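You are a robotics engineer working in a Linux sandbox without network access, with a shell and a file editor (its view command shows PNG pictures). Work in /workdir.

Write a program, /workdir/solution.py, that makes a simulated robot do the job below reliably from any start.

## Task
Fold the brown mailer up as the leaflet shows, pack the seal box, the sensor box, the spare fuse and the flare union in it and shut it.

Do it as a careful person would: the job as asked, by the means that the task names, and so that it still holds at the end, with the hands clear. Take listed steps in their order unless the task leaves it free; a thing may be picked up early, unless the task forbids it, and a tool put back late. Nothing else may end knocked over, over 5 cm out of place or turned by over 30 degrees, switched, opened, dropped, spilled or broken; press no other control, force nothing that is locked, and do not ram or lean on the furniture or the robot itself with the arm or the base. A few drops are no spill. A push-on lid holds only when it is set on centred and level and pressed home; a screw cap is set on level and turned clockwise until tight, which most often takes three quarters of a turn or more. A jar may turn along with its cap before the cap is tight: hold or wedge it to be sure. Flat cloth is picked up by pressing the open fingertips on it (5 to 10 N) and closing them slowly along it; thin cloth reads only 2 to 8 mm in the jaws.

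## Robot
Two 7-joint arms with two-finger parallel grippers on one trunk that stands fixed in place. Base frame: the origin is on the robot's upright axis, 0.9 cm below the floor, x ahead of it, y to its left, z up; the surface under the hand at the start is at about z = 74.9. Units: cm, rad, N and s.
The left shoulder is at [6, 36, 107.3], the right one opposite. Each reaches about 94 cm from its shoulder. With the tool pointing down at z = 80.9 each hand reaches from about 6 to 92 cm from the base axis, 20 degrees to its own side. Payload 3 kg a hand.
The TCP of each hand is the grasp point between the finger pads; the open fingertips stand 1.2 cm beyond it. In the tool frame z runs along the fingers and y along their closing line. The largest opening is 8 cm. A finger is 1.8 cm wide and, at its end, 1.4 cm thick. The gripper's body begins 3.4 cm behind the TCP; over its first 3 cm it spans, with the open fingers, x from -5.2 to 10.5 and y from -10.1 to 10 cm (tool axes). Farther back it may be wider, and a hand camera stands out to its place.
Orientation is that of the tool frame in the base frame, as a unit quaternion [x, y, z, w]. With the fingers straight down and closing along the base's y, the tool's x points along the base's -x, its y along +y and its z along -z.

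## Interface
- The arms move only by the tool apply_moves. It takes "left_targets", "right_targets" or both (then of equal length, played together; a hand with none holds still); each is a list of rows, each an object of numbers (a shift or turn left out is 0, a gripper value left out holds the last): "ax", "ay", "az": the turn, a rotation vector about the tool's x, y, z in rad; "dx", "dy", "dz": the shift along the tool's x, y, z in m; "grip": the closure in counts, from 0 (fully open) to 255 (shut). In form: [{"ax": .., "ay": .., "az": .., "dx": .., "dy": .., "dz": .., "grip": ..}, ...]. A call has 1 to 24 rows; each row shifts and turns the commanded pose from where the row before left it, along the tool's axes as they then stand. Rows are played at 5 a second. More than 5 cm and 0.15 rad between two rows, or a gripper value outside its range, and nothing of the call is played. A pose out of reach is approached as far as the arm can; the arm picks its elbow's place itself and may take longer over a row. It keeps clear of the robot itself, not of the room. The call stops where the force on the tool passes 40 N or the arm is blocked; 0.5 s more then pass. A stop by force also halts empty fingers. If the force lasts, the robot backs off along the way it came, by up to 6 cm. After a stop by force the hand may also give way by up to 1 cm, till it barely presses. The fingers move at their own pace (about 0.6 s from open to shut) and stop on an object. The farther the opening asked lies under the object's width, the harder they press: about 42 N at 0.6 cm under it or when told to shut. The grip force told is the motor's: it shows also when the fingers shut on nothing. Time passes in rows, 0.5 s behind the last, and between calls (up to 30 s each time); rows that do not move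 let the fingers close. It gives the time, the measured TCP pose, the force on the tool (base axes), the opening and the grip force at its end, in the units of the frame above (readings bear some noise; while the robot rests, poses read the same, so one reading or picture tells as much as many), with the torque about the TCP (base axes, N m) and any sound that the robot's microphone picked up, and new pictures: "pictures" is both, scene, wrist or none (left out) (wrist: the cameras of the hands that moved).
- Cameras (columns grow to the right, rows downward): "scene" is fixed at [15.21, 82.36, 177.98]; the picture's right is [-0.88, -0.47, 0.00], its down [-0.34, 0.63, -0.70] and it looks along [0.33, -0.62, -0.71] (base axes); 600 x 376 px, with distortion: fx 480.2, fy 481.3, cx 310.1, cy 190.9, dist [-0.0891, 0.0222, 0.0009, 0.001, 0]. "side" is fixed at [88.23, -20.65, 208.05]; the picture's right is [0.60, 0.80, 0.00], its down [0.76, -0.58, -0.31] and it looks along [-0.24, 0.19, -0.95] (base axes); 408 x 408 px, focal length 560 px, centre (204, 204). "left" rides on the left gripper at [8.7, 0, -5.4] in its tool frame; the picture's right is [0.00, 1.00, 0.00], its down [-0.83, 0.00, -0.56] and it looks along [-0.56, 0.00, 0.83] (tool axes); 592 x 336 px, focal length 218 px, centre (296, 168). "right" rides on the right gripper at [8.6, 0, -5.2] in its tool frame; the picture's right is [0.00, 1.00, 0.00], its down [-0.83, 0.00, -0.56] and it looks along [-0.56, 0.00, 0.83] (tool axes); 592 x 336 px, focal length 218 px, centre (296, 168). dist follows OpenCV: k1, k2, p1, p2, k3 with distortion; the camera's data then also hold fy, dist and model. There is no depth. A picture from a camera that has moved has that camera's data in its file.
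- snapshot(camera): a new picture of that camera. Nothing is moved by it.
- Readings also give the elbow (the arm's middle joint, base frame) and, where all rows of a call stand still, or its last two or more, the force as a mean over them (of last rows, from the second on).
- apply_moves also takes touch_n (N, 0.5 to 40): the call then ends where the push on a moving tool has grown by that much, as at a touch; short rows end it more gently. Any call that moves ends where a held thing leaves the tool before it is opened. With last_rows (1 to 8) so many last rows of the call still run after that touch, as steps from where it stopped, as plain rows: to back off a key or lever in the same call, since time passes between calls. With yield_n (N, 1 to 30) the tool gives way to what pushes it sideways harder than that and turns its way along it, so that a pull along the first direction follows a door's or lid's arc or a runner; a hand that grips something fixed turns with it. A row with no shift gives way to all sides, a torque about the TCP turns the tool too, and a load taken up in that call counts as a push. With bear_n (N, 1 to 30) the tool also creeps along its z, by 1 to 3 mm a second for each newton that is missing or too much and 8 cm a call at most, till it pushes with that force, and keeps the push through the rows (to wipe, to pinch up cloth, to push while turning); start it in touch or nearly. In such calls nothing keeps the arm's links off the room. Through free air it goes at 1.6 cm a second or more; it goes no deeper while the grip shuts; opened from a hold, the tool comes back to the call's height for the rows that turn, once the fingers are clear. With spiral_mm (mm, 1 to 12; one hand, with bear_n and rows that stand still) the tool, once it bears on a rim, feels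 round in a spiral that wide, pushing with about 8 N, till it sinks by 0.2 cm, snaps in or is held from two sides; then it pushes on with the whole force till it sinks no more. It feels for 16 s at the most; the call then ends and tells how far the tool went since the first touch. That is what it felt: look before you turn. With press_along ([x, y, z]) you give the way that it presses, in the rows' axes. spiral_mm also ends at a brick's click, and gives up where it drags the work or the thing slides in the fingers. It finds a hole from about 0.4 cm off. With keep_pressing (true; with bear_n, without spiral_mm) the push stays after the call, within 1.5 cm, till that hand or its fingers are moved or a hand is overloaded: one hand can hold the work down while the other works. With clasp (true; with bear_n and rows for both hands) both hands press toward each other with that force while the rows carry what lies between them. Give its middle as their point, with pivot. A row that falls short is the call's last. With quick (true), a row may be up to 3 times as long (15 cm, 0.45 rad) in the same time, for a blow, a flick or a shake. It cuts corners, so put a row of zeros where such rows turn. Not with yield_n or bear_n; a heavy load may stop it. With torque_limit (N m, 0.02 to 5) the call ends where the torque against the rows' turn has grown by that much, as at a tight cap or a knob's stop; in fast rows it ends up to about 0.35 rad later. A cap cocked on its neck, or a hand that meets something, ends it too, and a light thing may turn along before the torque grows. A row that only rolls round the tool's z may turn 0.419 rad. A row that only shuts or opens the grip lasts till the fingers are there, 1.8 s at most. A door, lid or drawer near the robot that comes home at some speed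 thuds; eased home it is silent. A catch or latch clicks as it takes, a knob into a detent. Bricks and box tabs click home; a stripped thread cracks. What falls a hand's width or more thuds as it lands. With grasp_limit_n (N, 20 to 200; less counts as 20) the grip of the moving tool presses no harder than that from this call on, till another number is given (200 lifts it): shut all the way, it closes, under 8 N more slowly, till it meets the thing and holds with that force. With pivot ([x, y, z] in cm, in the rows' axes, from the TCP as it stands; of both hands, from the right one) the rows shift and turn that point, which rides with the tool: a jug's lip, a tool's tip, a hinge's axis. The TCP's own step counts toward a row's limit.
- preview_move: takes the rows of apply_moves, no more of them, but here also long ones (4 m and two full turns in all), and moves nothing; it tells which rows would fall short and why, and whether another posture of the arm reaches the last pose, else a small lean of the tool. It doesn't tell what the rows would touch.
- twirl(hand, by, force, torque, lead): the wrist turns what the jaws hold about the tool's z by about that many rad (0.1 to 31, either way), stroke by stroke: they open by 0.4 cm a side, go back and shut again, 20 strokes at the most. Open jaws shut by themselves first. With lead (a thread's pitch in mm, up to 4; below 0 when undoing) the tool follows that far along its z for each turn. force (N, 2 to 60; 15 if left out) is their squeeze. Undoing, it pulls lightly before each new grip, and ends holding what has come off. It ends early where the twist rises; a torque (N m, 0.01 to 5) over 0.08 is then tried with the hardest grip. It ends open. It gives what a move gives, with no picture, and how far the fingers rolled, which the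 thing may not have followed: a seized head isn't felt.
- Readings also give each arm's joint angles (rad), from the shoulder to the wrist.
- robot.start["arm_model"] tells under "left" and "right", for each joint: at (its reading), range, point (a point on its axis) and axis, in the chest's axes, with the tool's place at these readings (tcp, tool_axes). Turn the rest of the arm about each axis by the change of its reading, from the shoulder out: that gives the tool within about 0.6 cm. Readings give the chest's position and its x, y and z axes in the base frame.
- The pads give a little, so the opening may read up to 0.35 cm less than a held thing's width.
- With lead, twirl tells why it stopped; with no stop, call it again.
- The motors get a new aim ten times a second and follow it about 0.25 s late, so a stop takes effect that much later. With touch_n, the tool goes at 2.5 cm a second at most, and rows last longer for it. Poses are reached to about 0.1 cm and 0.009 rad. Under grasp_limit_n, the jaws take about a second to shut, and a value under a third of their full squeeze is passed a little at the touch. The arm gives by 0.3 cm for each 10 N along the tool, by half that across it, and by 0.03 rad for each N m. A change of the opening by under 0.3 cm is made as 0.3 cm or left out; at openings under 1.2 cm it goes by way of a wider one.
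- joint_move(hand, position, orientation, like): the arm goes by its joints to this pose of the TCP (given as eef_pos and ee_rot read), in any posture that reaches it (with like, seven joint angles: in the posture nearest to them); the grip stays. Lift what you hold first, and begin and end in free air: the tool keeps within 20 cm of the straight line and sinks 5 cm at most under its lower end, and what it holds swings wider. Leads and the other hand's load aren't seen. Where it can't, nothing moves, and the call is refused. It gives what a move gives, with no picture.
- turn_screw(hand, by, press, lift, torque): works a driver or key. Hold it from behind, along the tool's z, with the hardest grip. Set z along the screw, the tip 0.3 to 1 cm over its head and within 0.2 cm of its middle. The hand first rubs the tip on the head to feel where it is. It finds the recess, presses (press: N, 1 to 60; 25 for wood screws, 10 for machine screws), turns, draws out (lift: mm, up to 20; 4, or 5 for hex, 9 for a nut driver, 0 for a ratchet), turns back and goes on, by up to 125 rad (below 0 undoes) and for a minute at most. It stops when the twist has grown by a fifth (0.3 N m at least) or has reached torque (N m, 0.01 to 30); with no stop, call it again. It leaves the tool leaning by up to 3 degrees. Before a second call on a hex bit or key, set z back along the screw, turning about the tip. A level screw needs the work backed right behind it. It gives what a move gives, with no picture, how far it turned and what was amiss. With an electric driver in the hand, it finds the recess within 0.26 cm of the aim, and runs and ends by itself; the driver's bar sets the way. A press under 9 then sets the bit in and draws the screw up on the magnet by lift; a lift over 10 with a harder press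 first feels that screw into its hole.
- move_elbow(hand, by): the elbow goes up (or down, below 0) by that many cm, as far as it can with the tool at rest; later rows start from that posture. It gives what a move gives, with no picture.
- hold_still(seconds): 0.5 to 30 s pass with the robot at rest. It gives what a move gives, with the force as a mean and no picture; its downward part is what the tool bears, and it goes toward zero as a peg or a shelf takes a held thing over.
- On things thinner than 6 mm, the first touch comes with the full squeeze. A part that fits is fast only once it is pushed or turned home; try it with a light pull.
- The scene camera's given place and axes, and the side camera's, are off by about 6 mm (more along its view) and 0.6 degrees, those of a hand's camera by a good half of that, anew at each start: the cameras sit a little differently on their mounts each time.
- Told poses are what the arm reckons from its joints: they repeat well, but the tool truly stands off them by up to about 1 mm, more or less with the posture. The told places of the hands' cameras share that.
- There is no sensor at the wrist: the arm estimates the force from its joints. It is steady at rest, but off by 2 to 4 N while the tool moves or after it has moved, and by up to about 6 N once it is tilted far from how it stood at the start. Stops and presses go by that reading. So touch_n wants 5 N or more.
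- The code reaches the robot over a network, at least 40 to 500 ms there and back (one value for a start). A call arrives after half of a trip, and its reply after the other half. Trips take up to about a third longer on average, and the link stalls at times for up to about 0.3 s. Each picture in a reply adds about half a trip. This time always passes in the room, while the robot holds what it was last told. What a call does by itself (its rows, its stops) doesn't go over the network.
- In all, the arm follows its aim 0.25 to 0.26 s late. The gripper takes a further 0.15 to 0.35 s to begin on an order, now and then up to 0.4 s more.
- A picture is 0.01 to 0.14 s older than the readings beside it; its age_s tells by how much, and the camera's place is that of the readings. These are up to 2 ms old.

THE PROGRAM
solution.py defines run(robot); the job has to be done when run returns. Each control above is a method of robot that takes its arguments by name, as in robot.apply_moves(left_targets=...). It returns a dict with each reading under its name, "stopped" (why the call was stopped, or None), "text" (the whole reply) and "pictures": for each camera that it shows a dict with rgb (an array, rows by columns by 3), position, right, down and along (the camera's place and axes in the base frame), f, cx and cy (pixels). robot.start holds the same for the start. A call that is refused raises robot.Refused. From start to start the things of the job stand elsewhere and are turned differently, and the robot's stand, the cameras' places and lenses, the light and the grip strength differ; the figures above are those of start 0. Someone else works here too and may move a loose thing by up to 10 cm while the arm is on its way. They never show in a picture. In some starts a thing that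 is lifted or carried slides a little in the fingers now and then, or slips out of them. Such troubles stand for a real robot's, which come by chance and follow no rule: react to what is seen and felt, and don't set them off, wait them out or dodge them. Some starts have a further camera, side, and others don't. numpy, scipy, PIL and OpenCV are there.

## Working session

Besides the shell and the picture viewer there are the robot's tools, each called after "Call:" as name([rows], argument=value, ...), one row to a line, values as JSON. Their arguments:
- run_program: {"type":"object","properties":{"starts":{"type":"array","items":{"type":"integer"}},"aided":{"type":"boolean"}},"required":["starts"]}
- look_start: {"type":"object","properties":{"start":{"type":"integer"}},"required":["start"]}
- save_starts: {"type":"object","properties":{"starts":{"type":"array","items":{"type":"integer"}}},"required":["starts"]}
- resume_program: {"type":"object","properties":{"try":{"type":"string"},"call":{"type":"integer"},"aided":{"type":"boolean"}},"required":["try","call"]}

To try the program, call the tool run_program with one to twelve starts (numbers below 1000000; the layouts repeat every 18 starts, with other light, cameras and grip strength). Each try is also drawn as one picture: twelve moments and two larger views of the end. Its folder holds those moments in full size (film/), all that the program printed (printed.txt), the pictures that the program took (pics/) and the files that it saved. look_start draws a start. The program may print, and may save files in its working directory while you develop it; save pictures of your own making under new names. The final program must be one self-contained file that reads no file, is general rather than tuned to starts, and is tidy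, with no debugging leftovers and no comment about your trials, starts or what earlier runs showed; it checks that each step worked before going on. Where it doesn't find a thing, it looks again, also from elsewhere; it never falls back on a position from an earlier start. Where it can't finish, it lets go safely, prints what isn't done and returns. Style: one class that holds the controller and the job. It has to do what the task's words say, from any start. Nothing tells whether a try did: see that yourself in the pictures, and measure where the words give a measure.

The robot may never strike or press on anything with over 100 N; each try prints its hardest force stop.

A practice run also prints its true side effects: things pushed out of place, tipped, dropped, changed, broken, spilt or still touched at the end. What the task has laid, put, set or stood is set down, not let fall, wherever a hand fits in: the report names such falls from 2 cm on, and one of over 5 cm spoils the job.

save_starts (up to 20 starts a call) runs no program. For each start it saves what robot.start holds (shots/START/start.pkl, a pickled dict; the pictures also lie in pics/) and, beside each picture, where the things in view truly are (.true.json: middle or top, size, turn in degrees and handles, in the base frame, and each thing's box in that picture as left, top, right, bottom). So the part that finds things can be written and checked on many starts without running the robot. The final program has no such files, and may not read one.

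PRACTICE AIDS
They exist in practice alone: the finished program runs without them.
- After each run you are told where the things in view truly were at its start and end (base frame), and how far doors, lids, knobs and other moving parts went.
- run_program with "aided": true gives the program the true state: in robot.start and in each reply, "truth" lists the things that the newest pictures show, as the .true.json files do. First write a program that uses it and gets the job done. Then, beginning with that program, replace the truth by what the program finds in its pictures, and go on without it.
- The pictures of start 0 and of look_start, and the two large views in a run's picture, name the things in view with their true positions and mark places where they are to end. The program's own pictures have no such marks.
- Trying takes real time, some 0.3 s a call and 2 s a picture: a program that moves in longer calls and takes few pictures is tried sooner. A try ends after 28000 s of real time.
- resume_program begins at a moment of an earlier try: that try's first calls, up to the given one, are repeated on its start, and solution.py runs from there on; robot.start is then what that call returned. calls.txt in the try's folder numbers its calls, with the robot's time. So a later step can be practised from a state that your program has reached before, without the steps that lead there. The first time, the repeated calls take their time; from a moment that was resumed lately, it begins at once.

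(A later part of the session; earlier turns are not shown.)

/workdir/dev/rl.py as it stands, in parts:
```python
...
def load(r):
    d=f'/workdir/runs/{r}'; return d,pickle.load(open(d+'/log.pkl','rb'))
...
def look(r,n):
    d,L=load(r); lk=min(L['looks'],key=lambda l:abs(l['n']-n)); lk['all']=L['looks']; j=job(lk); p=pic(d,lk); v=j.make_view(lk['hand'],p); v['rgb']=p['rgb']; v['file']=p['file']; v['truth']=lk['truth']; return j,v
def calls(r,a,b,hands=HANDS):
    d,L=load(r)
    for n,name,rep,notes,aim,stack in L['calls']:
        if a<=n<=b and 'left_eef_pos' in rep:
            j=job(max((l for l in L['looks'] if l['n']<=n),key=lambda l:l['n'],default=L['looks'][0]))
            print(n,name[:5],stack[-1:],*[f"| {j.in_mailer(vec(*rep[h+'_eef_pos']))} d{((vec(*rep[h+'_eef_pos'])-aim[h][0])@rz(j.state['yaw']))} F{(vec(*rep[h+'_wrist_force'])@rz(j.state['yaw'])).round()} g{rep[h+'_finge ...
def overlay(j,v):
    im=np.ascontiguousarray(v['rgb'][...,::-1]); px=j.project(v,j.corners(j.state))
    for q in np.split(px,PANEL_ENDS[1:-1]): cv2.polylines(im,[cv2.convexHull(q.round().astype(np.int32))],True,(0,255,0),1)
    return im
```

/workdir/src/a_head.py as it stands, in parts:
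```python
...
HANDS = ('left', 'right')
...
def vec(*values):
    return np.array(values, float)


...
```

```bash
cd /workdir && python dev/sum.py 038; cat runs/038_start16/printed.txt; grep -n "lock_side\|roll_side" runs/03[678]*/log.txt | cut -c1-260
```

```text
##### 038_start13 305 t566 real 852 cpu 12
227 t443 !! stopped in row 3 (right hand): the force on the tool passed its limit at 40 N  ['<lambda>:1380', 'roll_side:1198
239 t456 fit 0.79 (55.0,1.8,-90.0) err -0.10 0.08 -0.07 0.0 tilt 0 row=107/51 rwt=0/44 riw=0/58
247 t465 fit 0.68 (55.0,1.9,-90.2) err -0.12 0.24 -0.07 -0.2 tilt 0
259 t497 !! stopped in row 22 (right hand): the force on the tool passed its limit at 49 N  ['<lambda>:1380', 'roll_side:119
271 t511 fit 0.86 (54.9,1.7,-90.3) err -0.15 0.06 -0.07 -0.3 tilt 0 row=107/44 rwt=0/44 riw=0/58
279 t520 fit 0.69 (54.8,1.8,-90.6) err -0.09 0.20 -0.07 -0.6 tilt 0
291 t552 !! stopped in row 22 (right hand): the force on the tool passed its limit at 50 N  ['<lambda>:1380', 'roll_side:119
303 t566 fit 0.85 (55.0,1.7,-90.3) err -0.15 -0.03 -0.07 -0.3 tilt 0 row=107/42 rwt=0/44 riw=0/58
303 t566 !! could not lock the right side ['run:1400', 'fold_box:1380']
   bw=32 fw=93 bw=93 rbe=90 rfe=90/90 | end fw=89 bw=90 l=3/1 lfe=-34/-36 lbe=-28/-30 rfe=90 rbe=90 rlw=0/3 row=107/42 rwt=0/44 riw=0/58 | F raise_front:29 raise_back:28 | confirm (0.72, 0.05, '12') (0.74, 0.27, '145')
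##### 038_start16 318 t750 real 1266 cpu 12
236 t576 !! stopped in row 2 (left hand): the force on the tool passed its limit at 46 N  ['<lambda>:1380', 'roll_side:1198'
248 t593 fit 0.93 (54.5,4.1,-90.4) err -0.17 0.06 -0.03 -0.4 tilt 0 low=118/90 lwt=0/70 liw=0/107
312 t741 !! could not lock the left side ['run:1400', 'fold_box:1380']
   bw=32 fw=97/94 bw=93 rbe=90 rfe=90/90 lbe=90 lfe=90/89 | end l=3/1 lfe=90/90 lbe=90 low=90 lwt=90 liw=90 | F raise_front:29 | confirm (0.66, 0.18, '103') (0.79, 0.2, '124')
##### 038_start2 402 t779 real 1127 cpu 19
230 t489 fit 0.59 (55.1,1.2,-88.3) err 0.14 0.04 0.09 1.7 tilt 0
232 t491 fit 0.51 (55.5,1.3,-90.6) err 0.55 0.12 0.09 -0.6 tilt 0
234 t494 fit 0.56 (55.2,1.3,-88.4) err 0.17 0.07 0.09 1.6 tilt 0
236 t496 fit 0.52 (55.6,1.3,-90.6) err 0.56 0.13 0.09 -0.6 tilt 0
248 t517 fit 0.67 (55.5,1.2,-90.8) err -0.01 0.15 0.09 0.2 tilt 0
284 t626 fit 0.58 (55.6,1.3,-92.8) err 0.06 0.25 0.09 -1.8 tilt 0
286 t628 fit 0.67 (55.5,1.3,-91.6) err -0.02 0.16 0.09 -0.6 tilt 0
327 t697 !! stopped in row 14 (left hand): the held thing left the tool; the commanded pose is now the measured one ['<lambda>:1387', 'pack:905']
340 t711 !! the fingers met something beside the seal box ['<lambda>:1387', 'pack:902', 'pick:825']
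353 t726 !! the fingers met something beside the seal box ['<lambda>:1387', 'pack:902', 'pick:825']
366 t742 !! the fingers met something beside the seal box ['<lambda>:1387', 'pack:902', 'pick:825']
379 t757 !! the fingers met something beside the seal box ['<lambda>:1387', 'pack:902', 'pick:825']
392 t772 !! the fingers met something beside the seal box ['<lambda>:1387', 'pack:902', 'pick:825']
400 t779 !! could not pack the seal box ['run:1400', 'pack_box:1387']
   bw=32 fw=95 bw=91 rbe=90 rfe=91/90 lbe=89 lfe=91/87 | end l=-23 | F | confirm (0.61, 0.16, '151') (0.7, 0.68, '244')
##### 038_start8 469 t918 real 1386 cpu 27
198 t394 fit 0.74 (55.3,-2.9,-90.1) err 0.28 0.07 0.01 -0.1 tilt 0
209 t411 fit 0.74 (55.3,-2.8,-90.4) err -0.03 0.19 0.01 -0.4 tilt 0
218 t445 fit 0.74 (55.2,-2.9,-90.4) err -0.07 0.14 0.01 -0.4 tilt 0
219 t445 fit 0.74 (55.2,-2.9,-90.4) err -0.05 0.13 0.01 -0.4 tilt 0
247 t515 fit 0.65 (55.3,-2.9,-91.5) err 0.09 0.13 0.01 -1.5 tilt 0
259 t537 fit 0.71 (55.3,-3.0,-89.9) err 0.06 0.04 0.01 0.1 tilt 0
277 t562 fit 0.71 (55.3,-2.7,-90.1) err -0.02 -0.02 0.01 -0.1 tilt 0
279 t562 fit 0.70 (55.3,-2.7,-90.0) err -0.01 -0.01 0.01 -0.0 tilt 0
297 t587 fit 0.70 (55.3,-2.7,-90.1) err -0.03 0.04 0.01 -0.1 tilt 0
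299 t587 fit 0.72 (55.3,-2.7,-90.0) err -0.02 0.01 0.01 -0.0 tilt 0
317 t613 fit 0.72 (55.3,-2.6,-90.1) err -0.01 0.06 0.01 -0.1 tilt 0
319 t613 fit 0.71 (55.3,-2.6,-90.1) err 0.00 0.07 0.01 -0.1 tilt 0
337 t640 fit 0.71 (55.3,-2.6,-90.1) err -0.00 0.07 0.01 -0.1 tilt 0
339 t640 fit 0.71 (55.3,-2.6,-90.0) err -0.02 0.07 0.01 -0.0 tilt 0
382 t725 fit 0.77 (55.3,-2.4,-89.6) err 0.03 0.07 0.01 0.4 tilt 0 tf=-8/-1
389 t733 fit 0.84 (55.4,-2.4,-89.3) err 0.07 0.07 0.01 0.7 tilt 0 tf=-8/-1
400 t767 fit 0.85 (55.5,-2.5,-89.0) err 0.09 0.06 0.01 0.0 tilt 0 l=-27/-18 tf=65/53
401 t767 fit 0.87 (55.5,-2.5,-89.1) err 0.09 0.09 0.01 -0.1 tilt 0 l=-28/-18 tf=71/53
422 t812 fit 0.90 (55.4,-2.5,-89.3) err 0.14 0.06 0.01 0.7 tilt 0 l=78/91
428 t828 fit 0.91 (55.7,-2.7,-88.2) err 0.02 0.03 0.01 -0.2 tilt 0 l=78/92
448 t869 fit 0.91 (55.7,-2.7,-88.0) err 0.14 0.05 0.01 0.0 tilt 0 l=79/92
454 t886 fit 0.90 (55.9,-2.7,-87.7) err 0.14 0.02 0.01 0.3 tilt 0 l=78/92
467 t918 !! could not fold the lid crease ['run:1400', 'shut_box:1394', 'bend:1368']
   bw=32 fw=93/94 bw=92 rbe=90 rfe=91/88 lbe=90 lfe=91/89 llw=96 rlw=93 tf=65/53 | end l=81 tf=92 llw=90/95 rlw=90/95 | F | confirm (0.63, 0.07, '105') (0.78, 0.3, '205')
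While trying to lock the left side: stopped in row 2 (left hand): the force on the tool passed its limit at 46 N (the readings are from after the stop); the commanded pose is now the measured one
Stopped: could not lock the left side. Not done: folding the mailer, packing it, shutting it.
runs/036_start3/log.txt:54:213 t460   lock_side right Fmax 8 31 heard: click, click
runs/036_start3/log.txt:55:213 t460   roll_side right Fmax 11 31
runs/036_start3/log.txt:71:264 t591   lock_side left Fmax 34 8 heard: click, click
runs/036_start3/log.txt:72:264 t591   roll_side left Fmax 34 8
runs/037_start0/log.txt:59:223 t442   lock_side right Fmax 5 36 heard: click, click
runs/037_start0/log.txt:60:223 t442   roll_side right Fmax 9 36
runs/037_start0/log.txt:77:273 t566   lock_side left Fmax 37 8 heard: click, click
runs/037_start0/log.txt:78:273 t566   roll_side left Fmax 37 8
runs/037_start5/log.txt:53:197 t387   lock_side right Fmax 8 29 heard: click, click
runs/037_start5/log.txt:54:197 t387   roll_side right Fmax 8 29
runs/037_start5/log.txt:71:246 t515   lock_side left Fmax 29 8 heard: click, click
runs/037_start5/log.txt:72:246 t515   roll_side left Fmax 29 8
runs/038_start13/log.txt:62:227 t443   lock_side right Fmax 8 3 stopped in row 3 (right hand): the force on the tool passed its limit at 40 N (the readings are from after the
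runs/038_start13/log.txt:63:227 t443   roll_side right Fmax 10 7
runs/038_start13/log.txt:64:227 t443 !! RuntimeError: stopped in row 3 (right hand): the force on the tool passed its limit at 40 N (the readings are from after the stop); the commanded pose is now the measured one ['<lambda>:1380', 'roll_side:1198', 'lock_sid
runs/038_start13/log.txt:71:259 t497   roll_side right Fmax 10 4 stopped in row 22 (right hand): the force on the tool passed its limit at 49 N (the readings are from after th
runs/038_start13/log.txt:72:259 t497 !! RuntimeError: stopped in row 22 (right hand): the force on the tool passed its limit at 49 N (the readings are from after the stop); the commanded pose is now the measured one ['<lambda>:1380', 'roll_side:1197']
runs/038_start13/log.txt:79:291 t552   roll_side right Fmax 11 6 stopped in row 22 (right hand): the force on the tool passed its limit at 50 N (the readings are from after th
runs/038_start13/log.txt:80:291 t552 !! RuntimeError: stopped in row 22 (right hand): the force on the tool passed its limit at 50 N (the readings are from after the stop); the commanded pose is now the measured one ['<lambda>:1380', 'roll_side:1197']
runs/038_start16/log.txt:53:191 t449   lock_side right Fmax 5 22 heard: click, click
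runs/038_start16/log.txt:54:191 t449   roll_side right Fmax 5 22
runs/038_start16/log.txt:71:236 t576   lock_side left Fmax 26 6 stopped in row 2 (left hand): the force on the tool passed its limit at 46 N (the readings are from after the 
runs/038_start16/log.txt:72:236 t576   roll_side left Fmax 26 8
runs/038_start16/log.txt:73:236 t576 !! RuntimeError: stopped in row 2 (left hand): the force on the tool passed its limit at 46 N (the readings are from after the stop); the commanded pose is now the measured one ['<lambda>:1380', 'roll_side:1198', 'lock_side
runs/038_start16/log.txt:79:282 t672   lock_side left Fmax 27 10
runs/038_start16/log.txt:80:282 t672   roll_side left Fmax 27 10
runs/038_start16/log.txt:83:310 t739   lock_side left Fmax 25 7
runs/038_start16/log.txt:84:310 t739   roll_side left Fmax 25 9
runs/038_start2/log.txt:59:228 t487   lock_side right Fmax 7 27 heard: click, click
runs/038_start2/log.txt:60:228 t487   roll_side right Fmax 9 27
runs/038_start2/log.txt:79:282 t624   lock_side left Fmax 21 7 heard: click, click
runs/038_start2/log.txt:80:282 t624   roll_side left Fmax 21 9
runs/038_start8/log.txt:53:195 t393   lock_side right Fmax 7 22 heard: click, click
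runs/038_start8/log.txt:54:195 t393   roll_side right Fmax 8 22
runs/038_start8/log.txt:71:245 t513   lock_side left Fmax 21 5 heard: click, click
runs/038_start8/log.txt:72:245 t513   roll_side left Fmax 21 7
```

View /workdir/start0/pics/000_scene.png

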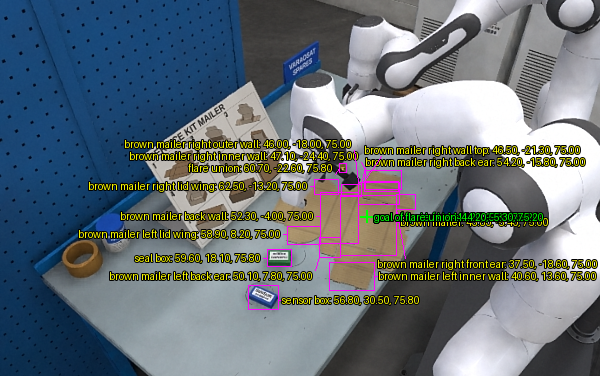

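```bash
cd /workdir/dev && python - <<'E'
from rl import *
print('13'); calls('038_start13',214,229,('right',))
print('16 right'); calls('038_start16',176,192,('right',))
print('16 left'); calls('038_start16',226,237,('left',))
print('0 right'); calls('037_start0',208,224,('right',))
print('2 right'); calls('038_start2',212,229,('right',))
print('2 left'); calls('038_start2',268,283,('left',))
print('8 right'); calls('038_start8',182,196,('right',))
E
```

```text
13
214 apply ['right_back_wall'] | [ 7.96 15.93 20.67] d[-0.03  0.04 -0.03] F[ 1. -0.  1.] g8.0
215 apply ['right_back_wall'] | [ 8.    3.91 20.75] d[0.02 0.02 0.05] F[1. 3. 0.] g8.0
216 apply ['right_back_wall'] | [ 8.07 10.87 27.13] d[ 0.08 -0.02 -0.06] F[ 1. -0.  0.] g8.0
217 apply ['roll_side'] | [25.63 -1.14 30.93] d[ 0.03 -0.04  0.  ] F[1. 0. 0.] g8.0
218 joint ['roll_side'] | [25.68 -1.13 30.92] d[ 0.08 -0.03 -0.01] F[ 1. -0. -1.] g8.0
219 apply ['roll_side'] | [29.95  1.95  7.68] d[ 0.02 -0.02 -0.04] F[ 2.  0. -1.] g4.49
220 apply ['roll_side'] | [25.44  1.93  2.89] d[-0.05 -0.04 -0.01] F[ 2.  0. -0.] g4.49
221 apply ['roll_side'] | [22.19  2.03  3.01] d[ 0.06  0.05 -0.01] F[ 6.  1. -2.] g4.49
222 apply ['roll_side'] | [21.06  1.96  5.53] d[-0.05 -0.02 -0.01] F[ 2.  0. -2.] g4.49
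223 apply ['roll_side'] | [12.71 -1.2  11.86] d[ 0.02  0.02 -0.03] F[2. 0. 0.] g4.66
224 apply ['roll_side'] | [ 7.78 -1.22  4.14] d[ 0.01 -0.01  0.08] F[-1. -1.  4.] g4.68
225 apply ['roll_side'] | [ 7.7  -1.18  3.64] d[-0.07  0.03  0.06] F[-1.  1.  4.] g4.68
226 apply ['lock_side'] | [ 9.25 -1.18  3.61] d[-0.03  0.03  0.03] F[-3. -1.  1.] g2.83
227 apply ['lock_side'] | [ 9.54 -1.21  3.4 ] d[0.16 0.   0.07] F[-1. -1.  2.] g0.9 stopped in row 3 (right hand): the force on the tool passed 
16 right
176 joint ['roll_side'] | [26.52 -1.17 30.94] d[ 0.   -0.04 -0.03] F[-2.  1. -2.] g7.95
177 apply ['roll_side'] | [29.98  1.96  7.76] d[0.02 0.05 0.04] F[3. 1. 0.] g4.75
178 apply ['roll_side'] | [25.49  2.01  2.92] d[-0.05  0.09  0.01] F[ 2. -1. -0.] g4.75
179 apply ['roll_side'] | [22.22  2.02  3.04] d[0.05 0.1  0.01] F[ 5.  1. -1.] g4.75
180 apply ['roll_side'] | [21.09  2.01  5.49] d[-0.05  0.08 -0.05] F[ 1.  1. -3.] g4.75
181 apply ['roll_side'] | [12.68 -1.28 11.91] d[-0.05 -0.03  0.02] F[ 3.  1. -0.] g4.75
182 apply ['roll_side'] | [ 7.76 -1.18  4.16] d[-0.04  0.06  0.09] F[-0. -0.  2.] g4.79
183 apply ['roll_side'] | [ 7.73 -1.15  3.68] d[-0.07  0.09  0.1 ] F[-1.  0.  3.] g4.75
184 apply ['lock_side'] | [ 9.14 -1.21  3.64] d[-0.17  0.04  0.06] F[-4.  0. -0.] g2.84
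185 apply ['lock_side'] | [ 9.4  -1.1   3.76] d[-0.01  0.15  0.43] F[ 2. -1.  8.] g0.92
186 apply ['lock_side'] | [ 9.4  -1.1   3.75] d[-0.06  0.15  0.97] F[ 3. -2. 21.] g0.92
187 apply ['lock_side'] | [ 9.4  -1.12  3.75] d[-0.06  0.13  0.97] F[-0.  1. -0.] g1.22
188 apply ['lock_side'] | [ 9.35 -1.12  3.05] d[-0.16  0.13  0.67] F[ 1. -3. 14.] g1.22 heard: click, click
189 apply ['lock_side'] | [ 9.51 -1.15  3.64] d[0.   0.1  0.06] F[1. 1. 0.] g1.22
190 apply ['lock_side'] | [ 9.51 -1.14  3.64] d[0.   0.11 0.06] F[1. 1. 0.] g4.03
191 apply ['lock_side'] | [19.97 -1.24 15.22] d[-0.04  0.03  0.03] F[ 1.  0. -1.] g4.03
192 apply [] | [26.56 -1.04 30.98] d[0.04 0.09 0.01] F[ 1.  1. -0.] g4.03
16 left
226 apply ['roll_side'] | [-25.51   1.94   2.89] d[ 0.02  0.01 -0.02] F[1. 0. 0.] g4.59
227 apply ['roll_side'] | [-22.19   2.04   3.05] d[-0.03  0.1   0.02] F[-0.  0. -1.] g4.59
228 apply ['roll_side'] | [-21.21   1.97   5.54] d[-0.07  0.02 -0.  ] F[-1.  1. -2.] g4.59
229 apply ['roll_side'] | [-12.72  -1.23  11.86] d[ 0.01  0.02 -0.03] F[-3.  0.  2.] g4.59
230 apply ['roll_side'] | [-7.84 -1.14  4.16] d[-0.03  0.09  0.09] F[1. 1. 2.] g4.59
231 apply ['roll_side'] | [-7.77 -1.21  3.69] d[0.04 0.02 0.11] F[1. 0. 2.] g4.62
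232 apply ['lock_side'] | [-9.1  -1.18  3.66] d[0.21 0.06 0.08] F[6. 0. 0.] g2.74
233 apply ['lock_side'] | [-9.48 -1.06  3.81] d[-0.07  0.18  0.48] F[-3. -2. 12.] g0.92
234 apply ['lock_side'] | [-9.48 -1.05  3.8 ] d[-0.02  0.19  1.02] F[-4. -6. 25.] g0.92
235 apply ['lock_side'] | [-9.5  -1.04  3.8 ] d[-0.04  0.2   1.02] F[-0. -0. -1.] g1.22
236 apply ['lock_side'] | [-9.4  -1.15  3.27] d[0.11 0.09 0.89] F[-1.  2.  0.] g1.22 stopped in row 2 (left hand): the force on the tool passed i
0 right
208 apply ['roll_side'] | [25.45  1.98  2.92] d[-0.06 -0.01  0.02] F[ 1. -0.  2.] g4.49
209 apply ['roll_side'] | [22.25  2.01  3.09] d[0.11 0.02 0.07] F[ 6. -1.  2.] g4.49
210 apply ['roll_side'] | [21.07  1.94  5.55] d[-0.04 -0.05  0.01] F[ 2. -1.  0.] g4.49
211 apply ['roll_side'] | [12.7  -1.27 11.88] d[-0.01 -0.06 -0.01] F[ 2. -0.  2.] g4.49
212 apply ['roll_side'] | [ 7.76 -1.22  4.21] d[-0.02 -0.01  0.14] F[-1.  1.  2.] g4.51
213 apply ['roll_side'] | [ 7.76 -1.18  3.67] d[-0.02  0.03  0.09] F[-1.  0.  3.] g4.51
214 apply ['lock_side'] | [ 9.21 -1.18  3.64] d[-0.08  0.03  0.06] F[-3.  0. -0.] g2.81
215 apply ['lock_side'] | [ 9.49 -1.1   3.71] d[0.1  0.11 0.38] F[2. 1. 6.] g0.94
216 apply ['lock_side'] | [ 9.48 -1.1   3.69] d[0.04 0.11 0.91] F[ 5. -4. 24.] g0.94
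217 apply ['lock_side'] | [ 9.47 -1.09  3.66] d[0.03 0.12 1.28] F[ 6. -7. 32.] g0.94
218 apply ['lock_side'] | [ 9.48 -1.11  3.65] d[0.04 0.1  1.47] F[ 6. -7. 35.] g0.94
219 apply ['lock_side'] | [ 9.46 -1.06  3.64] d[0.02 0.15 1.46] F[0. 0. 1.] g1.22
220 apply ['lock_side'] | [ 9.36 -1.12  3.02] d[-0.13  0.09  0.59] F[ 0. -1. 16.] g1.22 heard: click, click
221 apply ['lock_side'] | [ 9.54 -1.15  3.63] d[0.05 0.06 0.05] F[ 0. -0. -1.] g1.22
222 apply ['lock_side'] | [ 9.51 -1.07  3.63] d[0.02 0.14 0.05] F[ 1. -0. -0.] g4.03
223 apply ['lock_side'] | [19.94 -1.15 15.19] d[-0.04  0.06  0.01] F[0. 1. 1.] g4.03
224 apply [] | [24.61 -1.05 31.  ] d[0.05 0.09 0.02] F[ 1. -1.  0.] g4.03
2 right
212 apply ['lock_side'] | [ 9.48 -1.03  3.65] d[0.09 0.17 0.33] F[ 1. -0.  8.] g0.93
213 apply ['lock_side'] | [ 9.48 -1.02  3.64] d[0.04 0.18 0.87] F[ 3. -3. 22.] g0.93
214 apply ['lock_side'] | [ 9.51 -1.03  3.63] d[0.07 0.17 0.86] F[-2.  1.  0.] g1.22
215 apply ['lock_side'] | [ 9.42 -1.07  3.26] d[-0.07  0.13  0.89] F[ 3. -1. 23.] g1.22
216 apply ['lock_side'] | [ 9.5  -1.14  3.56] d[ 0.01  0.06 -0.02] F[-0.  1.  0.] g1.22
217 apply ['lock_side'] | [ 9.51 -1.1   3.34] d[0.12 0.1  0.02] F[3. 0. 5.] g0.93
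218 apply ['lock_side'] | [ 9.48 -1.08  3.33] d[0.04 0.12 0.81] F[ 5. -2. 20.] g0.93
219 apply ['lock_side'] | [ 9.48 -1.11  3.33] d[0.04 0.09 0.81] F[-1.  1.  1.] g1.22
220 apply ['lock_side'] | [ 9.41 -1.14  3.26] d[-0.08  0.06  0.89] F[ 1. -2. 23.] g1.22
221 apply ['lock_side'] | [ 9.52 -1.1   3.5 ] d[ 0.03  0.1  -0.08] F[-0.  2.  1.] g1.22
222 apply ['lock_side'] | [ 9.47 -1.11  3.28] d[ 0.08  0.09 -0.04] F[3. 0. 1.] g0.93
223 apply ['lock_side'] | [ 9.43 -1.07  3.26] d[-0.01  0.13  0.89] F[ 6. -5. 25.] g0.93
224 apply ['lock_side'] | [ 9.43 -1.07  3.25] d[-0.01  0.13  0.88] F[-0. -1.  1.] g1.22
225 apply ['lock_side'] | [ 9.35 -1.06  3.04] d[-0.14  0.14  0.67] F[ 0. -2. 19.] g1.22 heard: click, click
226 apply ['lock_side'] | [ 9.51 -1.1   3.45] d[ 0.02  0.1  -0.13] F[-0. -0.  1.] g1.22
227 apply ['lock_side'] | [ 9.55 -1.07  3.48] d[ 0.06  0.13 -0.1 ] F[-0.  0.  1.] g4.03
228 apply ['lock_side'] | [19.99 -1.17 15.06] d[-0.01  0.04 -0.11] F[-3. -0.  1.] g4.03
229 apply [] | [25.52 -0.99 30.81] d[ 0.08  0.06 -0.12] F[ 0. -1.  1.] g4.03
2 left
268 apply ['roll_side'] | [-29.86   1.98   7.69] d[ 0.07  0.01 -0.03] F[-1. -0.  1.] g4.59
269 apply ['roll_side'] | [-25.53   2.     2.86] d[-0.04  0.02 -0.05] F[-3. -1. -1.] g4.59
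270 apply ['roll_side'] | [-22.15   2.03   2.95] d[-0.02  0.05 -0.07] F[-2. -0. -1.] g4.59
271 apply ['roll_side'] | [-21.13   2.06   5.49] d[-0.03  0.08 -0.05] F[-2. -2. -2.] g4.59
272 apply ['roll_side'] | [-12.74  -1.2   11.87] d[-0.05  0.   -0.02] F[-3. -0. -2.] g4.59
273 apply ['roll_side'] | [-7.78 -1.15  4.06] d[-0.02  0.05 -0.  ] F[ 1. -1.  2.] g4.62
274 apply ['roll_side'] | [-7.8  -1.1   3.59] d[-0.03  0.1   0.01] F[1. 0. 1.] g4.62
275 apply ['lock_side'] | [-9.19 -1.2   3.57] d[ 0.08  0.   -0.01] F[ 3. -2. -1.] g2.92
276 apply ['lock_side'] | [-9.43 -1.11  3.65] d[-0.06  0.09  0.33] F[-2. -1.  7.] g0.93
277 apply ['lock_side'] | [-9.42 -1.1   3.63] d[0.   0.1  0.86] F[-2. -5. 20.] g0.93
278 apply ['lock_side'] | [-9.4  -1.13  3.63] d[0.02 0.07 0.86] F[-2.  1.  0.] g1.22
279 apply ['lock_side'] | [-9.4  -1.11  3.  ] d[0.07 0.09 0.63] F[ 1. -3. 16.] g1.22 heard: click, click
280 apply ['lock_side'] | [-9.52 -1.1   3.59] d[-0.05  0.11  0.01] F[ 1. -0. -2.] g1.26
281 apply ['lock_side'] | [-9.53 -1.1   3.59] d[-0.06  0.11  0.01] F[-0. -0. -1.] g4.03
282 apply ['lock_side'] | [-20.03  -1.11  15.11] d[-0.05  0.1  -0.06] F[ 1. -0. -1.] g4.03
283 apply [] | [-24.45  -1.21  30.99] d[-0.08  0.12  0.07] F[-1.  1. -1.] g4.03
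8 right
182 apply ['roll_side'] | [21.15  1.97  5.57] d[ 0.01 -0.01  0.03] F[ 2.  1. -2.] g4.57
183 apply ['roll_side'] | [12.73 -1.25 11.89] d[-0.01 -0.03  0.  ] F[4. 0. 1.] g4.55
184 apply ['roll_side'] | [ 7.77 -1.18  4.17] d[-0.03  0.04  0.1 ] F[ 1. -0.  2.] g4.57
185 apply ['roll_side'] | [ 7.76 -1.18  3.71] d[-0.04  0.04  0.13] F[ 1. -1.  2.] g4.59
186 apply ['lock_side'] | [ 9.27 -1.2   3.61] d[-0.04  0.02  0.03] F[-2. -2. -3.] g2.9
187 apply ['lock_side'] | [ 9.25 -1.17  3.63] d[-0.16  0.05  0.3 ] F[-2. -1.  3.] g1.82
188 apply ['lock_side'] | [ 9.32 -1.13  3.74] d[-0.09  0.09  0.41] F[ 1.  0. -2.] g2.54
189 apply ['lock_side'] | [ 9.44 -1.1   3.73] d[0.03 0.12 0.4 ] F[ 4.  1. -1.] g0.94
190 apply ['lock_side'] | [ 9.41 -1.07  3.69] d[-0.05  0.15  0.91] F[ 5. -1. 21.] g0.94
191 apply ['lock_side'] | [ 9.42 -1.08  3.69] d[-0.04  0.14  0.91] F[ 2.  1. -0.] g1.22
192 apply ['lock_side'] | [ 9.33 -1.16  3.01] d[-0.18  0.06  0.63] F[ 2. -2. 16.] g1.22 heard: click, click
193 apply ['lock_side'] | [ 9.54 -1.1   3.61] d[0.03 0.12 0.03] F[ 1.  1. -2.] g1.24
194 apply ['lock_side'] | [ 9.54 -1.11  3.62] d[0.03 0.11 0.04] F[ 2.  1. -2.] g4.05
195 apply ['lock_side'] | [20.04 -1.22 15.11] d[ 0.03  0.01 -0.07] F[ 2. -0. -2.] g4.05
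196 apply [] | [23.79 -1.13 30.99] d[0.04 0.02 0.02] F[ 1.  0. -2.] g4.05
```

```bash
cd /workdir/dev && python - <<'E'
from rl import *
d,L=load('038_start16')
print([(c[0],c[3]) for c in L['calls'] if c[3]])
calls('038_start16',236,241,('left',))
calls('038_start16',257,283,('left',))
E
sed -n 70,90p ../runs/038_start16/log.txt | cut -c1-250; grep -n "^23[4-8]" ../runs/038_start16/calls.txt | cut -c1-400
```

```text
[(188, ['heard: click, click']), (236, ['stopped in row 2 (left hand): the force on the tool passed its limit at 46 N (the readings are from after the stop); the commanded pose is now the measured one'])]
236 apply ['lock_side'] | [-9.4  -1.15  3.27] d[0.11 0.09 0.89] F[-1.  2.  0.] g1.22 stopped in row 2 (left hand): the force on the tool passed i
239 apply [] | [-9.39 -1.1   3.27] d[-0.    0.02  0.  ] F[-1.  2.  0.] g2.71
240 apply [] | [-9.45 -1.99  8.11] d[-0.06 -0.   -0.07] F[-1.  1.  0.] g2.71
241 apply [] | [-9.51 -1.95 25.99] d[-0.12  0.04  0.02] F[-1. -0.  0.] g2.71
257 joint ['roll_side'] | [-23.26  -1.15  30.99] d[ 0.06 -0.02  0.02] F[-0.  1.  0.] g2.71
258 apply ['roll_side'] | [-29.79   1.78   7.75] d[0.06 0.   0.03] F[-0. -1. -1.] g4.62
259 apply ['roll_side'] | [-25.37   1.78   2.96] d[ 0.05 -0.    0.05] F[-0.  0. -1.] g4.62
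260 apply ['roll_side'] | [-22.     1.78   3.01] d[ 0.05 -0.01 -0.02] F[-1. -0. -2.] g4.62
261 apply ['roll_side'] | [-20.99   1.8    5.61] d[0.04 0.01 0.08] F[-0. -0. -2.] g4.62
262 apply ['roll_side'] | [-12.61  -1.45  11.91] d[ 0.01 -0.05  0.02] F[-2.  1.  1.] g4.62
263 apply ['roll_side'] | [-7.73 -1.41  4.11] d[-0.04 -0.01  0.04] F[-2. -0.  1.] g4.62
264 apply ['roll_side'] | [-7.78 -1.34  3.64] d[-0.09  0.06  0.06] F[-1.  0.  1.] g4.65
265 apply ['lock_side'] | [-9.2  -1.35  3.65] d[-0.    0.05  0.07] F[ 1.  1. -0.] g2.71
266 apply ['lock_side'] | [-9.43 -1.33  3.46] d[-0.13  0.07  0.13] F[-5. -0.  4.] g0.92
267 apply ['lock_side'] | [-9.41 -1.33  3.45] d[-0.06  0.07  0.67] F[-7. -3. 15.] g0.92
268 apply ['lock_side'] | [-9.41 -1.35  3.46] d[-0.06  0.05  0.68] F[-0. -0.  0.] g1.22
269 apply ['lock_side'] | [-9.33 -1.37  3.25] d[0.07 0.03 0.87] F[-3. -4. 21.] g1.22
270 apply ['lock_side'] | [-9.41 -1.28  3.65] d[-0.01  0.12  0.07] F[-2.  1. -1.] g1.22
271 apply ['lock_side'] | [-9.4  -1.26  3.33] d[-0.1   0.14 -0.  ] F[-4.  1. -0.] g0.92
272 apply ['lock_side'] | [-9.38 -1.27  3.33] d[-0.03  0.13  0.8 ] F[-6. -1. 19.] g0.92
273 apply ['lock_side'] | [-9.37 -1.32  3.37] d[-0.02  0.08  0.84] F[ 1. -0. -1.] g1.29
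274 apply ['lock_side'] | [-9.33 -1.26  3.24] d[0.07 0.14 0.86] F[-1. -2. 19.] g1.32
275 apply ['lock_side'] | [-9.43 -1.31  3.47] d[-0.03  0.09 -0.11] F[ 0. -0. -4.] g1.29
276 apply ['lock_side'] | [-9.45 -1.31  3.32] d[-0.15  0.09 -0.01] F[-5.  2. -2.] g0.92
277 apply ['lock_side'] | [-9.43 -1.27  3.28] d[-0.08  0.13  0.9 ] F[-10.  -5.  24.] g0.92
278 apply ['lock_side'] | [-9.4  -1.3   3.29] d[-0.05  0.1   0.91] F[-1. -1.  1.] g1.22
279 apply ['lock_side'] | [-9.38 -1.29  3.25] d[0.02 0.11 0.87] F[-4. -3. 23.] g1.22
280 apply ['lock_side'] | [-9.4  -1.29  3.55] d[-0.    0.11 -0.03] F[-1. -0.  0.] g1.22
281 apply ['lock_side'] | [-9.4  -1.3   3.57] d[-0.    0.1  -0.01] F[-2. -0.  0.] g4.03
282 apply ['lock_side'] | [-19.9   -1.29  15.14] d[-0.    0.12 -0.05] F[ 0.  1. -0.] g4.03
283 apply [] | [-23.29  -1.27  31.  ] d[-0.01  0.07  0.03] F[-1.  0. -0.] g4.03
223 t540   hold_front right 7 -90 Fmax 0 0
236 t576   lock_side left Fmax 26 6 stopped in row 2 (left hand): the force on the tool passed its limit at 46 N (the readings are from after the 
236 t576   roll_side left Fmax 26 8
236 t576 !! RuntimeError: stopped in row 2 (left hand): the force on the tool passed its limit at 46 N (the readings are from after the stop); the commanded pose is now the measured one ['<lambda>:1380', 'roll_side:1198', 'lock_side:1215']
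238 t576 at failure (54.6,4.0,-90.5) err -0.15 0.04 -0.03 -0.5 tilt 0 l=3 lfe=90/90 lbe=90/90 low=2/90 lwt=0/70 liw=0/107
248 t593 fit 0.93 (54.5,4.1,-90.4) err -0.17 0.06 -0.03 -0.4 tilt 0 l=3/1 lfe=90/90 lbe=90/90 low=118/90 lwt=0/70 liw=0/107
252 t600   confirm 0.8 0.07
256 t606 fit 0.93 (54.3,4.0,-90.3) err -0.16 -0.04 -0.03 0.7 tilt 0 l=3/1 lfe=90/90 lbe=90 low=118
256 t606   hold_front right 7 -90 Fmax 2 7
282 t672   lock_side left Fmax 27 10
282 t672   roll_side left Fmax 27 10
284 t674 fit 0.98 (54.4,4.1,-90.1) err -0.09 -0.03 -0.03 -0.1 tilt 0 l=3/1 lfe=90/90 lbe=90 low=90 lwt=90 liw=90
284 t674   hold_front right 7 -90 Fmax 0 0
310 t739   lock_side left Fmax 25 7
310 t739   roll_side left Fmax 25 9
312 t741 fit 0.99 (54.4,4.0,-90.1) err -0.11 -0.07 -0.03 -0.1 tilt 0 l=3/1 lfe=90/90 lbe=90 low=90 lwt=90 liw=90
312 t741 !! RuntimeError: could not lock the left side ['run:1400', 'fold_box:1380']
314 t741 at failure (54.4,4.0,-90.1) err -0.11 -0.07 -0.03 -0.1 tilt 0 l=3/1 lfe=90/90 lbe=90 low=90 lwt=90 liw=90
318 t750 real 1266 cpu 12
234:234 572.4 s apply_moves
235:235 574.4 s apply_moves
236:236 575.7 s apply_moves
237:237 576.1 s snapshot
238:238 576.7 s snapshot
```

```bash
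cd /workdir/dev && python - <<'E'
from rl import *
for r in ('038_start16','038_start2'):
  d,L=load(r)
  for l in L['looks']:
    if 190<l['n']<320: print(r,l['n'],l['hand'],{k[13:]:v.get('now') for k,v in l['truth'].items() if 'wall' in k or 'ear' in k})
E
ls ../runs/038_start16 ../runs/038_start16/film
```

```text
038_start16 193 right {'left wall top': 1.2, 'left back ear': -28.6, 'left front ear': -35.5, 'left inner wall': 1.1, 'right front ear': 89.5, 'left outer wall': 0.7, 'front wall': 90.1, 'back wall': 91.0}
038_start16 194 right {'left wall top': 1.2, 'left back ear': -28.6, 'left front ear': -35.5, 'left inner wall': 1.1, 'right front ear': 89.5, 'left outer wall': 0.7, 'front wall': 90.1, 'back wall': 91.0}
038_start16 200 left {'right inner wall': 89.3, 'right wall top': 90.0, 'right back ear': 89.5, 'right outer wall': 89.5, 'right front ear': 89.5, 'front wall': 90.1, 'back wall': 91.0}
038_start16 201 right {'right inner wall': 89.3, 'right wall top': 90.0, 'right back ear': 89.5, 'right outer wall': 89.5, 'right front ear': 89.5, 'front wall': 90.1, 'back wall': 91.0}
038_start16 205 left {'right inner wall': 89.3, 'right wall top': 90.0, 'right back ear': 89.5, 'left front ear': -35.5, 'right outer wall': 89.5, 'right front ear': 89.5, 'front wall': 89.9, 'back wall': 91.0}
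038_start16 214 left {'right inner wall': 89.3, 'right wall top': 90.0, 'right back ear': 89.5, 'left front ear': -35.5, 'right outer wall': 89.5, 'right front ear': 89.5, 'front wall': 90.1, 'back wall': 90.9}
038_start16 215 left {'right inner wall': 89.3, 'right wall top': 90.0, 'right back ear': 89.5, 'left front ear': -35.5, 'right outer wall': 89.5, 'right front ear': 89.5, 'front wall': 90.1, 'back wall': 90.9}
038_start16 222 left {'right inner wall': 89.3, 'right wall top': 90.0, 'right back ear': 89.5, 'left front ear': 89.1, 'right outer wall': 89.5, 'right front ear': 89.5, 'front wall': 90.1, 'back wall': 90.9}
038_start16 223 left {'right inner wall': 89.3, 'right wall top': 90.0, 'right back ear': 89.5, 'left front ear': 89.1, 'right outer wall': 89.5, 'right front ear': 89.5, 'front wall': 90.1, 'back wall': 90.9}
038_start16 237 left {'left wall top': 69.7, 'left back ear': 89.5, 'right inner wall': 89.3, 'right wall top': 90.0, 'left front ear': 89.5, 'right outer wall': 89.5, 'left inner wall': 107.3, 'right front ear': 89.5, 'left outer wall': 89.7, 'front wall': 89.9}
038_start16 238 right {'left wall top': 69.6, 'left back ear': 89.5, 'right inner wall': 89.3, 'right wall top': 90.0, 'left front ear': 89.5, 'right outer wall': 89.5, 'left inner wall': 107.3, 'right front ear': 89.5, 'left outer wall': 89.7, 'front wall': 89.9}
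038_start16 247 left {'left wall top': 69.7, 'left back ear': 89.5, 'right wall top': 90.0, 'left front ear': 89.5, 'left inner wall': 106.9, 'left outer wall': 89.7}
038_start16 248 right {'left wall top': 69.7, 'left back ear': 89.5, 'right wall top': 90.0, 'left front ear': 89.5, 'left inner wall': 106.9, 'left outer wall': 89.7}
038_start16 251 left {'right inner wall': 89.3, 'right wall top': 90.0, 'right back ear': 89.5, 'right outer wall': 89.5, 'right front ear': 89.5, 'front wall': 90.0, 'back wall': 90.8}
038_start16 252 right {'right inner wall': 89.3, 'right wall top': 90.0, 'right back ear': 89.5, 'right outer wall': 89.5, 'right front ear': 89.5, 'front wall': 90.0, 'back wall': 90.8}
038_start16 256 left {'right inner wall': 89.3, 'right wall top': 90.0, 'right back ear': 89.5, 'left front ear': 89.5, 'right outer wall': 89.5, 'right front ear': 89.5, 'front wall': 90.1, 'back wall': 90.8}
038_start16 284 left {'right inner wall': 89.3, 'right wall top': 90.0, 'right back ear': 89.5, 'left front ear': 89.5, 'right outer wall': 89.5, 'right front ear': 89.5, 'front wall': 89.9, 'back wall': 90.7}
038_start16 312 left {'right inner wall': 89.3, 'right wall top': 90.0, 'right back ear': 89.5, 'left front ear': 89.5, 'right outer wall': 89.5, 'right front ear': 89.5, 'front wall': 90.0, 'back wall': 90.7}
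038_start16 313 left {'right inner wall': 89.3, 'right wall top': 90.0, 'right back ear': 89.5, 'left front ear': 89.5, 'right outer wall': 89.5, 'right front ear': 89.5, 'front wall': 90.0, 'back wall': 90.7}
038_start16 314 right {'right inner wall': 89.3, 'right wall top': 90.0, 'right back ear': 89.5, 'left front ear': 89.5, 'right outer wall': 89.5, 'right front ear': 89.5, 'front wall': 90.0, 'back wall': 90.7}
038_start2 196 right {'left inner wall': 0.2, 'left back ear': -25.3, 'left front ear': -35.6, 'front wall': 89.8, 'left outer wall': 0.2, 'left wall top': -0.2, 'right front ear': 89.6, 'back wall': 84.7}
038_start2 197 right {'left inner wall': 0.2, 'left back ear': -25.3, 'left front ear': -35.6, 'front wall': 89.9, 'left outer wall': 0.2, 'left wall top': -0.2, 'right front ear': 89.6, 'back wall': 84.7}
038_start2 230 right {'left inner wall': 0.9, 'left back ear': -25.2, 'left front ear': -35.5, 'front wall': 89.9, 'left outer wall': 0.7, 'left wall top': 1.1, 'right front ear': 89.5, 'back wall': 89.9}
038_start2 232 right {'left inner wall': 0.9, 'left back ear': -25.2, 'left front ear': -35.5, 'front wall': 89.9, 'left outer wall': 0.7, 'left wall top': 1.1, 'right front ear': 89.5, 'back wall': 89.9}
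038_start2 234 right {'left inner wall': 0.9, 'left back ear': -25.2, 'left front ear': -35.5, 'front wall': 90.0, 'left outer wall': 0.7, 'left wall top': 1.1, 'right front ear': 89.5, 'back wall': 89.9}
038_start2 236 right {'left inner wall': 0.9, 'left back ear': -25.2, 'left front ear': -35.5, 'front wall': 90.0, 'left outer wall': 0.7, 'left wall top': 1.1, 'right front ear': 89.5, 'back wall': 89.9}
038_start2 243 left {'right inner wall': 90.4, 'right outer wall': 89.5, 'right back ear': 89.5, 'front wall': 90.0, 'right wall top': 88.9, 'right front ear': 89.5, 'back wall': 89.9}
038_start2 244 right {'right inner wall': 90.4, 'right outer wall': 89.5, 'right back ear': 89.5, 'front wall': 90.0, 'right wall top': 88.9, 'right front ear': 89.5, 'back wall': 89.9}
038_start2 248 left {'right inner wall': 90.4, 'right outer wall': 89.5, 'right back ear': 89.5, 'front wall': 89.9, 'left front ear': -35.5, 'right wall top': 88.9, 'right front ear': 89.5, 'back wall': 89.9}
038_start2 257 left {'right inner wall': 90.4, 'right outer wall': 89.5, 'right back ear': 89.5, 'front wall': 90.0, 'left front ear': -35.5, 'right wall top': 88.9, 'right front ear': 89.5, 'back wall': 89.9}
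038_start2 258 left {'right inner wall': 90.4, 'right outer wall': 89.5, 'right back ear': 89.5, 'front wall': 90.0, 'left front ear': -35.5, 'right wall top': 88.9, 'right front ear': 89.5, 'back wall': 89.9}
038_start2 265 left {'right inner wall': 90.4, 'right outer wall': 89.5, 'right back ear': 89.5, 'front wall': 90.1, 'left front ear': 87.3, 'right wall top': 88.9, 'right front ear': 89.5, 'back wall': 89.9}
038_start2 266 left {'right inner wall': 90.4, 'right outer wall': 89.5, 'right back ear': 89.5, 'front wall': 90.1, 'left front ear': 87.3, 'right wall top': 88.9, 'right front ear': 89.5, 'back wall': 89.9}
038_start2 284 left {'right inner wall': 90.4, 'right outer wall': 89.5, 'right back ear': 89.5, 'front wall': 90.2, 'left front ear': 89.5, 'right wall top': 88.9, 'right front ear': 89.5, 'back wall': 89.9}
038_start2 286 left {'right inner wall': 90.4, 'right outer wall': 89.5, 'right back ear': 89.5, 'front wall': 90.2, 'left front ear': 89.5, 'right wall top': 88.9, 'right front ear': 89.5, 'back wall': 89.9}
038_start2 288 left {'right inner wall': 90.4, 'right outer wall': 89.5, 'right back ear': 89.5, 'front wall': 90.3, 'left front ear': 89.5, 'right wall top': 88.9, 'right front ear': 89.5, 'back wall': 89.9}
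038_start2 294 left {'right inner wall': 90.4, 'right outer wall': 89.5, 'right back ear': 89.5, 'front wall': 90.1, 'left front ear': 89.5, 'right wall top': 88.9, 'right front ear': 89.5, 'back wall': 89.1}
038_start2 298 left {'left inner wall': 90.0, 'right outer wall': 89.5, 'left outer wall': 89.5, 'left front ear': 89.5, 'left wall top': 89.3, 'right wall top': 88.9, 'left back ear': 89.5}
038_start2 299 right {'left inner wall': 90.0, 'right outer wall': 89.5, 'left outer wall': 89.5, 'left front ear': 89.5, 'left wall top': 89.3, 'right wall top': 88.9, 'left back ear': 89.5}
038_start2 302 right {'left inner wall': 90.0, 'left front ear': 89.5, 'left outer wall': 89.5, 'left wall top': 89.3, 'right wall top': 88.9, 'left back ear': 89.5}
038_start2 314 right {'left inner wall': 90.0, 'right inner wall': 90.4, 'front wall': 90.1, 'right wall top': 88.9, 'left wall top': 89.3, 'back wall': 89.2}
038_start2 316 left {'left inner wall': 90.0, 'right outer wall': 89.5, 'left outer wall': 89.5, 'left front ear': 89.5, 'left wall top': 89.3, 'right wall top': 88.9, 'left back ear': 89.5}
038_start2 317 right {'left inner wall': 90.0, 'right outer wall': 89.5, 'left outer wall': 89.5, 'left front ear': 89.5, 'left wall top': 89.3, 'right wall top': 88.9, 'left back ear': 89.5}
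038_start2 318 left {'left inner wall': 90.0, 'right outer wall': 89.5, 'left outer wall': 89.5, 'left front ear': 89.5, 'left wall top': 89.3, 'right wall top': 88.9, 'left back ear': 89.5}
038_start2 319 right {'left inner wall': 90.0, 'right outer wall': 89.5, 'left outer wall': 89.5, 'left front ear': 89.5, 'left wall top': 89.3, 'right wall top': 88.9, 'left back ear': 89.5}
../runs/038_start16:
calls.txt
film
film.png
log.pkl
log.txt
pics
printed.txt
solution.py

../runs/038_start16/film:
00_0s.png
01_25s.png
02_64s.png
03_92s.png
04_121s.png
05_176s.png
06_226s.png
07_321s.png
08_413s.png
09_514s.png
10_705s.png
11_750s.png
```

```bash
cd /workdir && cat dev/cal.py dev/relocate.py; python - <<'E'
import glob,json
seen={}
for f in glob.glob('/workdir/shots/*/pics/*left.json')+glob.glob('/workdir/shots/*/pics/*right.json')+glob.glob('/workdir/runs/03[5-8]*/pics/000_*t.json'):
    j=json.load(open(f)); seen.setdefault(tuple(sorted(j)),[]).append((round(j['f'],1),j['cx'],j['cy']))
for k,v in seen.items(): print(k,len(v),sorted(set(v)))
E
ls shots | tr '\n' ' '; ls shots/0
```

```text
from rl import *
def project(s,view,points,state=None):
    st=state or s.state; h=view['hand']; o,A=s.camera(view,state); l=(points-o)@A; u=l[...,:2]/np.maximum(l[...,2:],1.)
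    return view['centre']+(st.get((h,'cx'),0),st.get((h,'cy'),0))+view['focal']*(1+st.get((h,'f'),0))*u*(1+st.get((h,'k'),0)*np.minimum((u*u).sum(-1,keepdims=True),4))
MailerJob.project=project
for r in sys.argv[1:]:
    d,L=load(r); ns=[l['n'] for l in L['looks'][:6]]; V=[look(r,n)[1] for n in ns]; print(r)
    for extra in ({},{'f':.03},{'f':.03,'k':.03},{'f':.03,'k':.03,'cx':5,'cy':5}):
        j=job(L['looks'][9]); ex={(h,k):v for h in HANDS for k,v in extra.items()}; j.state.update(dict.fromkeys(ex,0.))
        for _ in range(2): fit=j.refine(V,{'x':3,'y':3,'yaw':8,**MOUNT_SPREAD,**ex,'z':.03,'scale':.003})
        res=np.concatenate([((j.project(v,w@j.corners(j.state))-e)*n).sum(1)+j.state[v['hand'],'blur'] for v in V for w,n,e,_ in [j.match_outline(v,3)]])
        print('  ',round(fit,2),np.median(abs(res)).round(3),round(j.state['scale'],4),*[str(vec(*[j.state[h,k] for k in (0,1,2,3,4,5)]))+str(vec(*[j.state[h,k]*(100 if k in 'fk' else 1) for k in extra])) for h in HANDS])
"""re-run locate offline on every inspect of a run, from the logged expected state: relocate.py RUN n crease,crease"""
from rl import *
r=sys.argv[1]
for a in sys.argv[2:]:
    ns,cr=a.split(':'); ns=list(map(int,ns.split(','))); j,_=look(r,ns[0]); V=[look(r,n)[1] for n in ns]
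    import time; t=time.time(); f=j.locate(V,[c for c in cr.split(',') if c]); m=V[0]['truth'].get('brown mailer') or V[-1]['truth']['brown mailer']
    print(ns,round(f,2),vec(j.state['x']-m['centre'][0],j.state['y']-m['centre'][1],wrap(j.state['yaw']-m['yaw'])),{n:round(j.state[n]) for n in PANELS if abs(j.state[n])>2 and not j.is_locked(n)},round(time.time()-t,1))
('age_s', 'along', 'cx', 'cy', 'down', 'f', 'position', 'right') 80 [(217.6, 296.0, 168.0)]
0 1 10 11 12 13 14 15 16 17 2 3 4 5 6 7 8 9 pics
start.pkl
```

```bash
cd /workdir/dev && cat >> rl.py <<'E'
TN={'front':'front wall','back':'back wall','lid':'lid','tuck':'tuck flap'}
for _h in HANDS: TN.update({f'{_h} {a}':f'{_h} {b}' for a,b in (('front ear','front ear'),('back ear','back ear'),('wing','lid wing'),('wall','outer wall'),('top','wall top'),('liner','inner wall'))})
def set_truth(j,T):
    m=T['brown mailer']; j.state.update(x=m['centre'][0],y=m['centre'][1],yaw=m['yaw']); miss=[]
    for n,t in TN.items():
        if 'brown mailer '+t in T: j.state[n]=T['brown mailer '+t]['now']
        else: miss.append(n)
    return miss
E
python - <<'E'
from rl import *
ims=[]
for r,n in (('038_start2',230),('038_start2',284),('038_start8',247),('038_start8',297)):
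    j,v=look(r,n); print(n,v['hand'],{k:round(j.state[k],1) for k in ('back','lid','tuck','left wing','right wing')},vec(*[j.state[v['hand'],k] for k in (0,1,2,3,4,5,'blur')])); print(set_truth(j,v['truth']),{k:round(j.state[k],1) for k in ('back','lid','tuck','left wing','right wing')}); ims.append(overlay(j,v))
cv2.imwrite('../v/a.png',np.vstack([np.hstack(ims[:2]),np.hstack(ims[2:])]))
E
```

```text
230 right {'back': 90, 'lid': np.float64(2.8), 'tuck': 0.0, 'left wing': 0.0, 'right wing': 0.0} [ 0.07 -0.11 -0.74 -0.02  0.32  0.24 -0.65]
['tuck', 'right back ear', 'right wing', 'right wall', 'right top', 'right liner'] {'back': 89.9, 'lid': 1.2, 'tuck': 0.0, 'left wing': 0.0, 'right wing': 0.0}
284 left {'back': 90, 'lid': np.float64(2.8), 'tuck': 0.0, 'left wing': 0.0, 'right wing': 0.0} [ 0.17 -0.4   0.02 -0.37 -0.08 -0.06 -0.66]
['tuck', 'left back ear', 'left wing', 'left wall', 'left top', 'left liner'] {'back': 89.9, 'lid': 0.6, 'tuck': 0.0, 'left wing': 0.0, 'right wing': 0.1}
247 left {'back': 90, 'lid': np.float64(2.1), 'tuck': 0.0, 'left wing': 0.0, 'right wing': 0.0} [ 0.27 -0.09 -0.05  0.63 -0.11 -0.11 -0.35]
['tuck', 'left back ear', 'left wing', 'left wall', 'left top', 'left liner'] {'back': 90.4, 'lid': 0.9, 'tuck': 0.0, 'left wing': 0.0, 'right wing': 0.1}
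297 right {'back': 90, 'lid': np.float64(-23.3), 'tuck': 0.0, 'left wing': 0.0, 'right wing': 0.0} [-0.12  0.07  0.32 -0.15  0.54  0.08 -0.42]
['front', 'back', 'left front ear', 'left back ear', 'left wall', 'left liner'] {'back': 90, 'lid': -20.2, 'tuck': -1.5, 'left wing': 0.0, 'right wing': 0.1}
```

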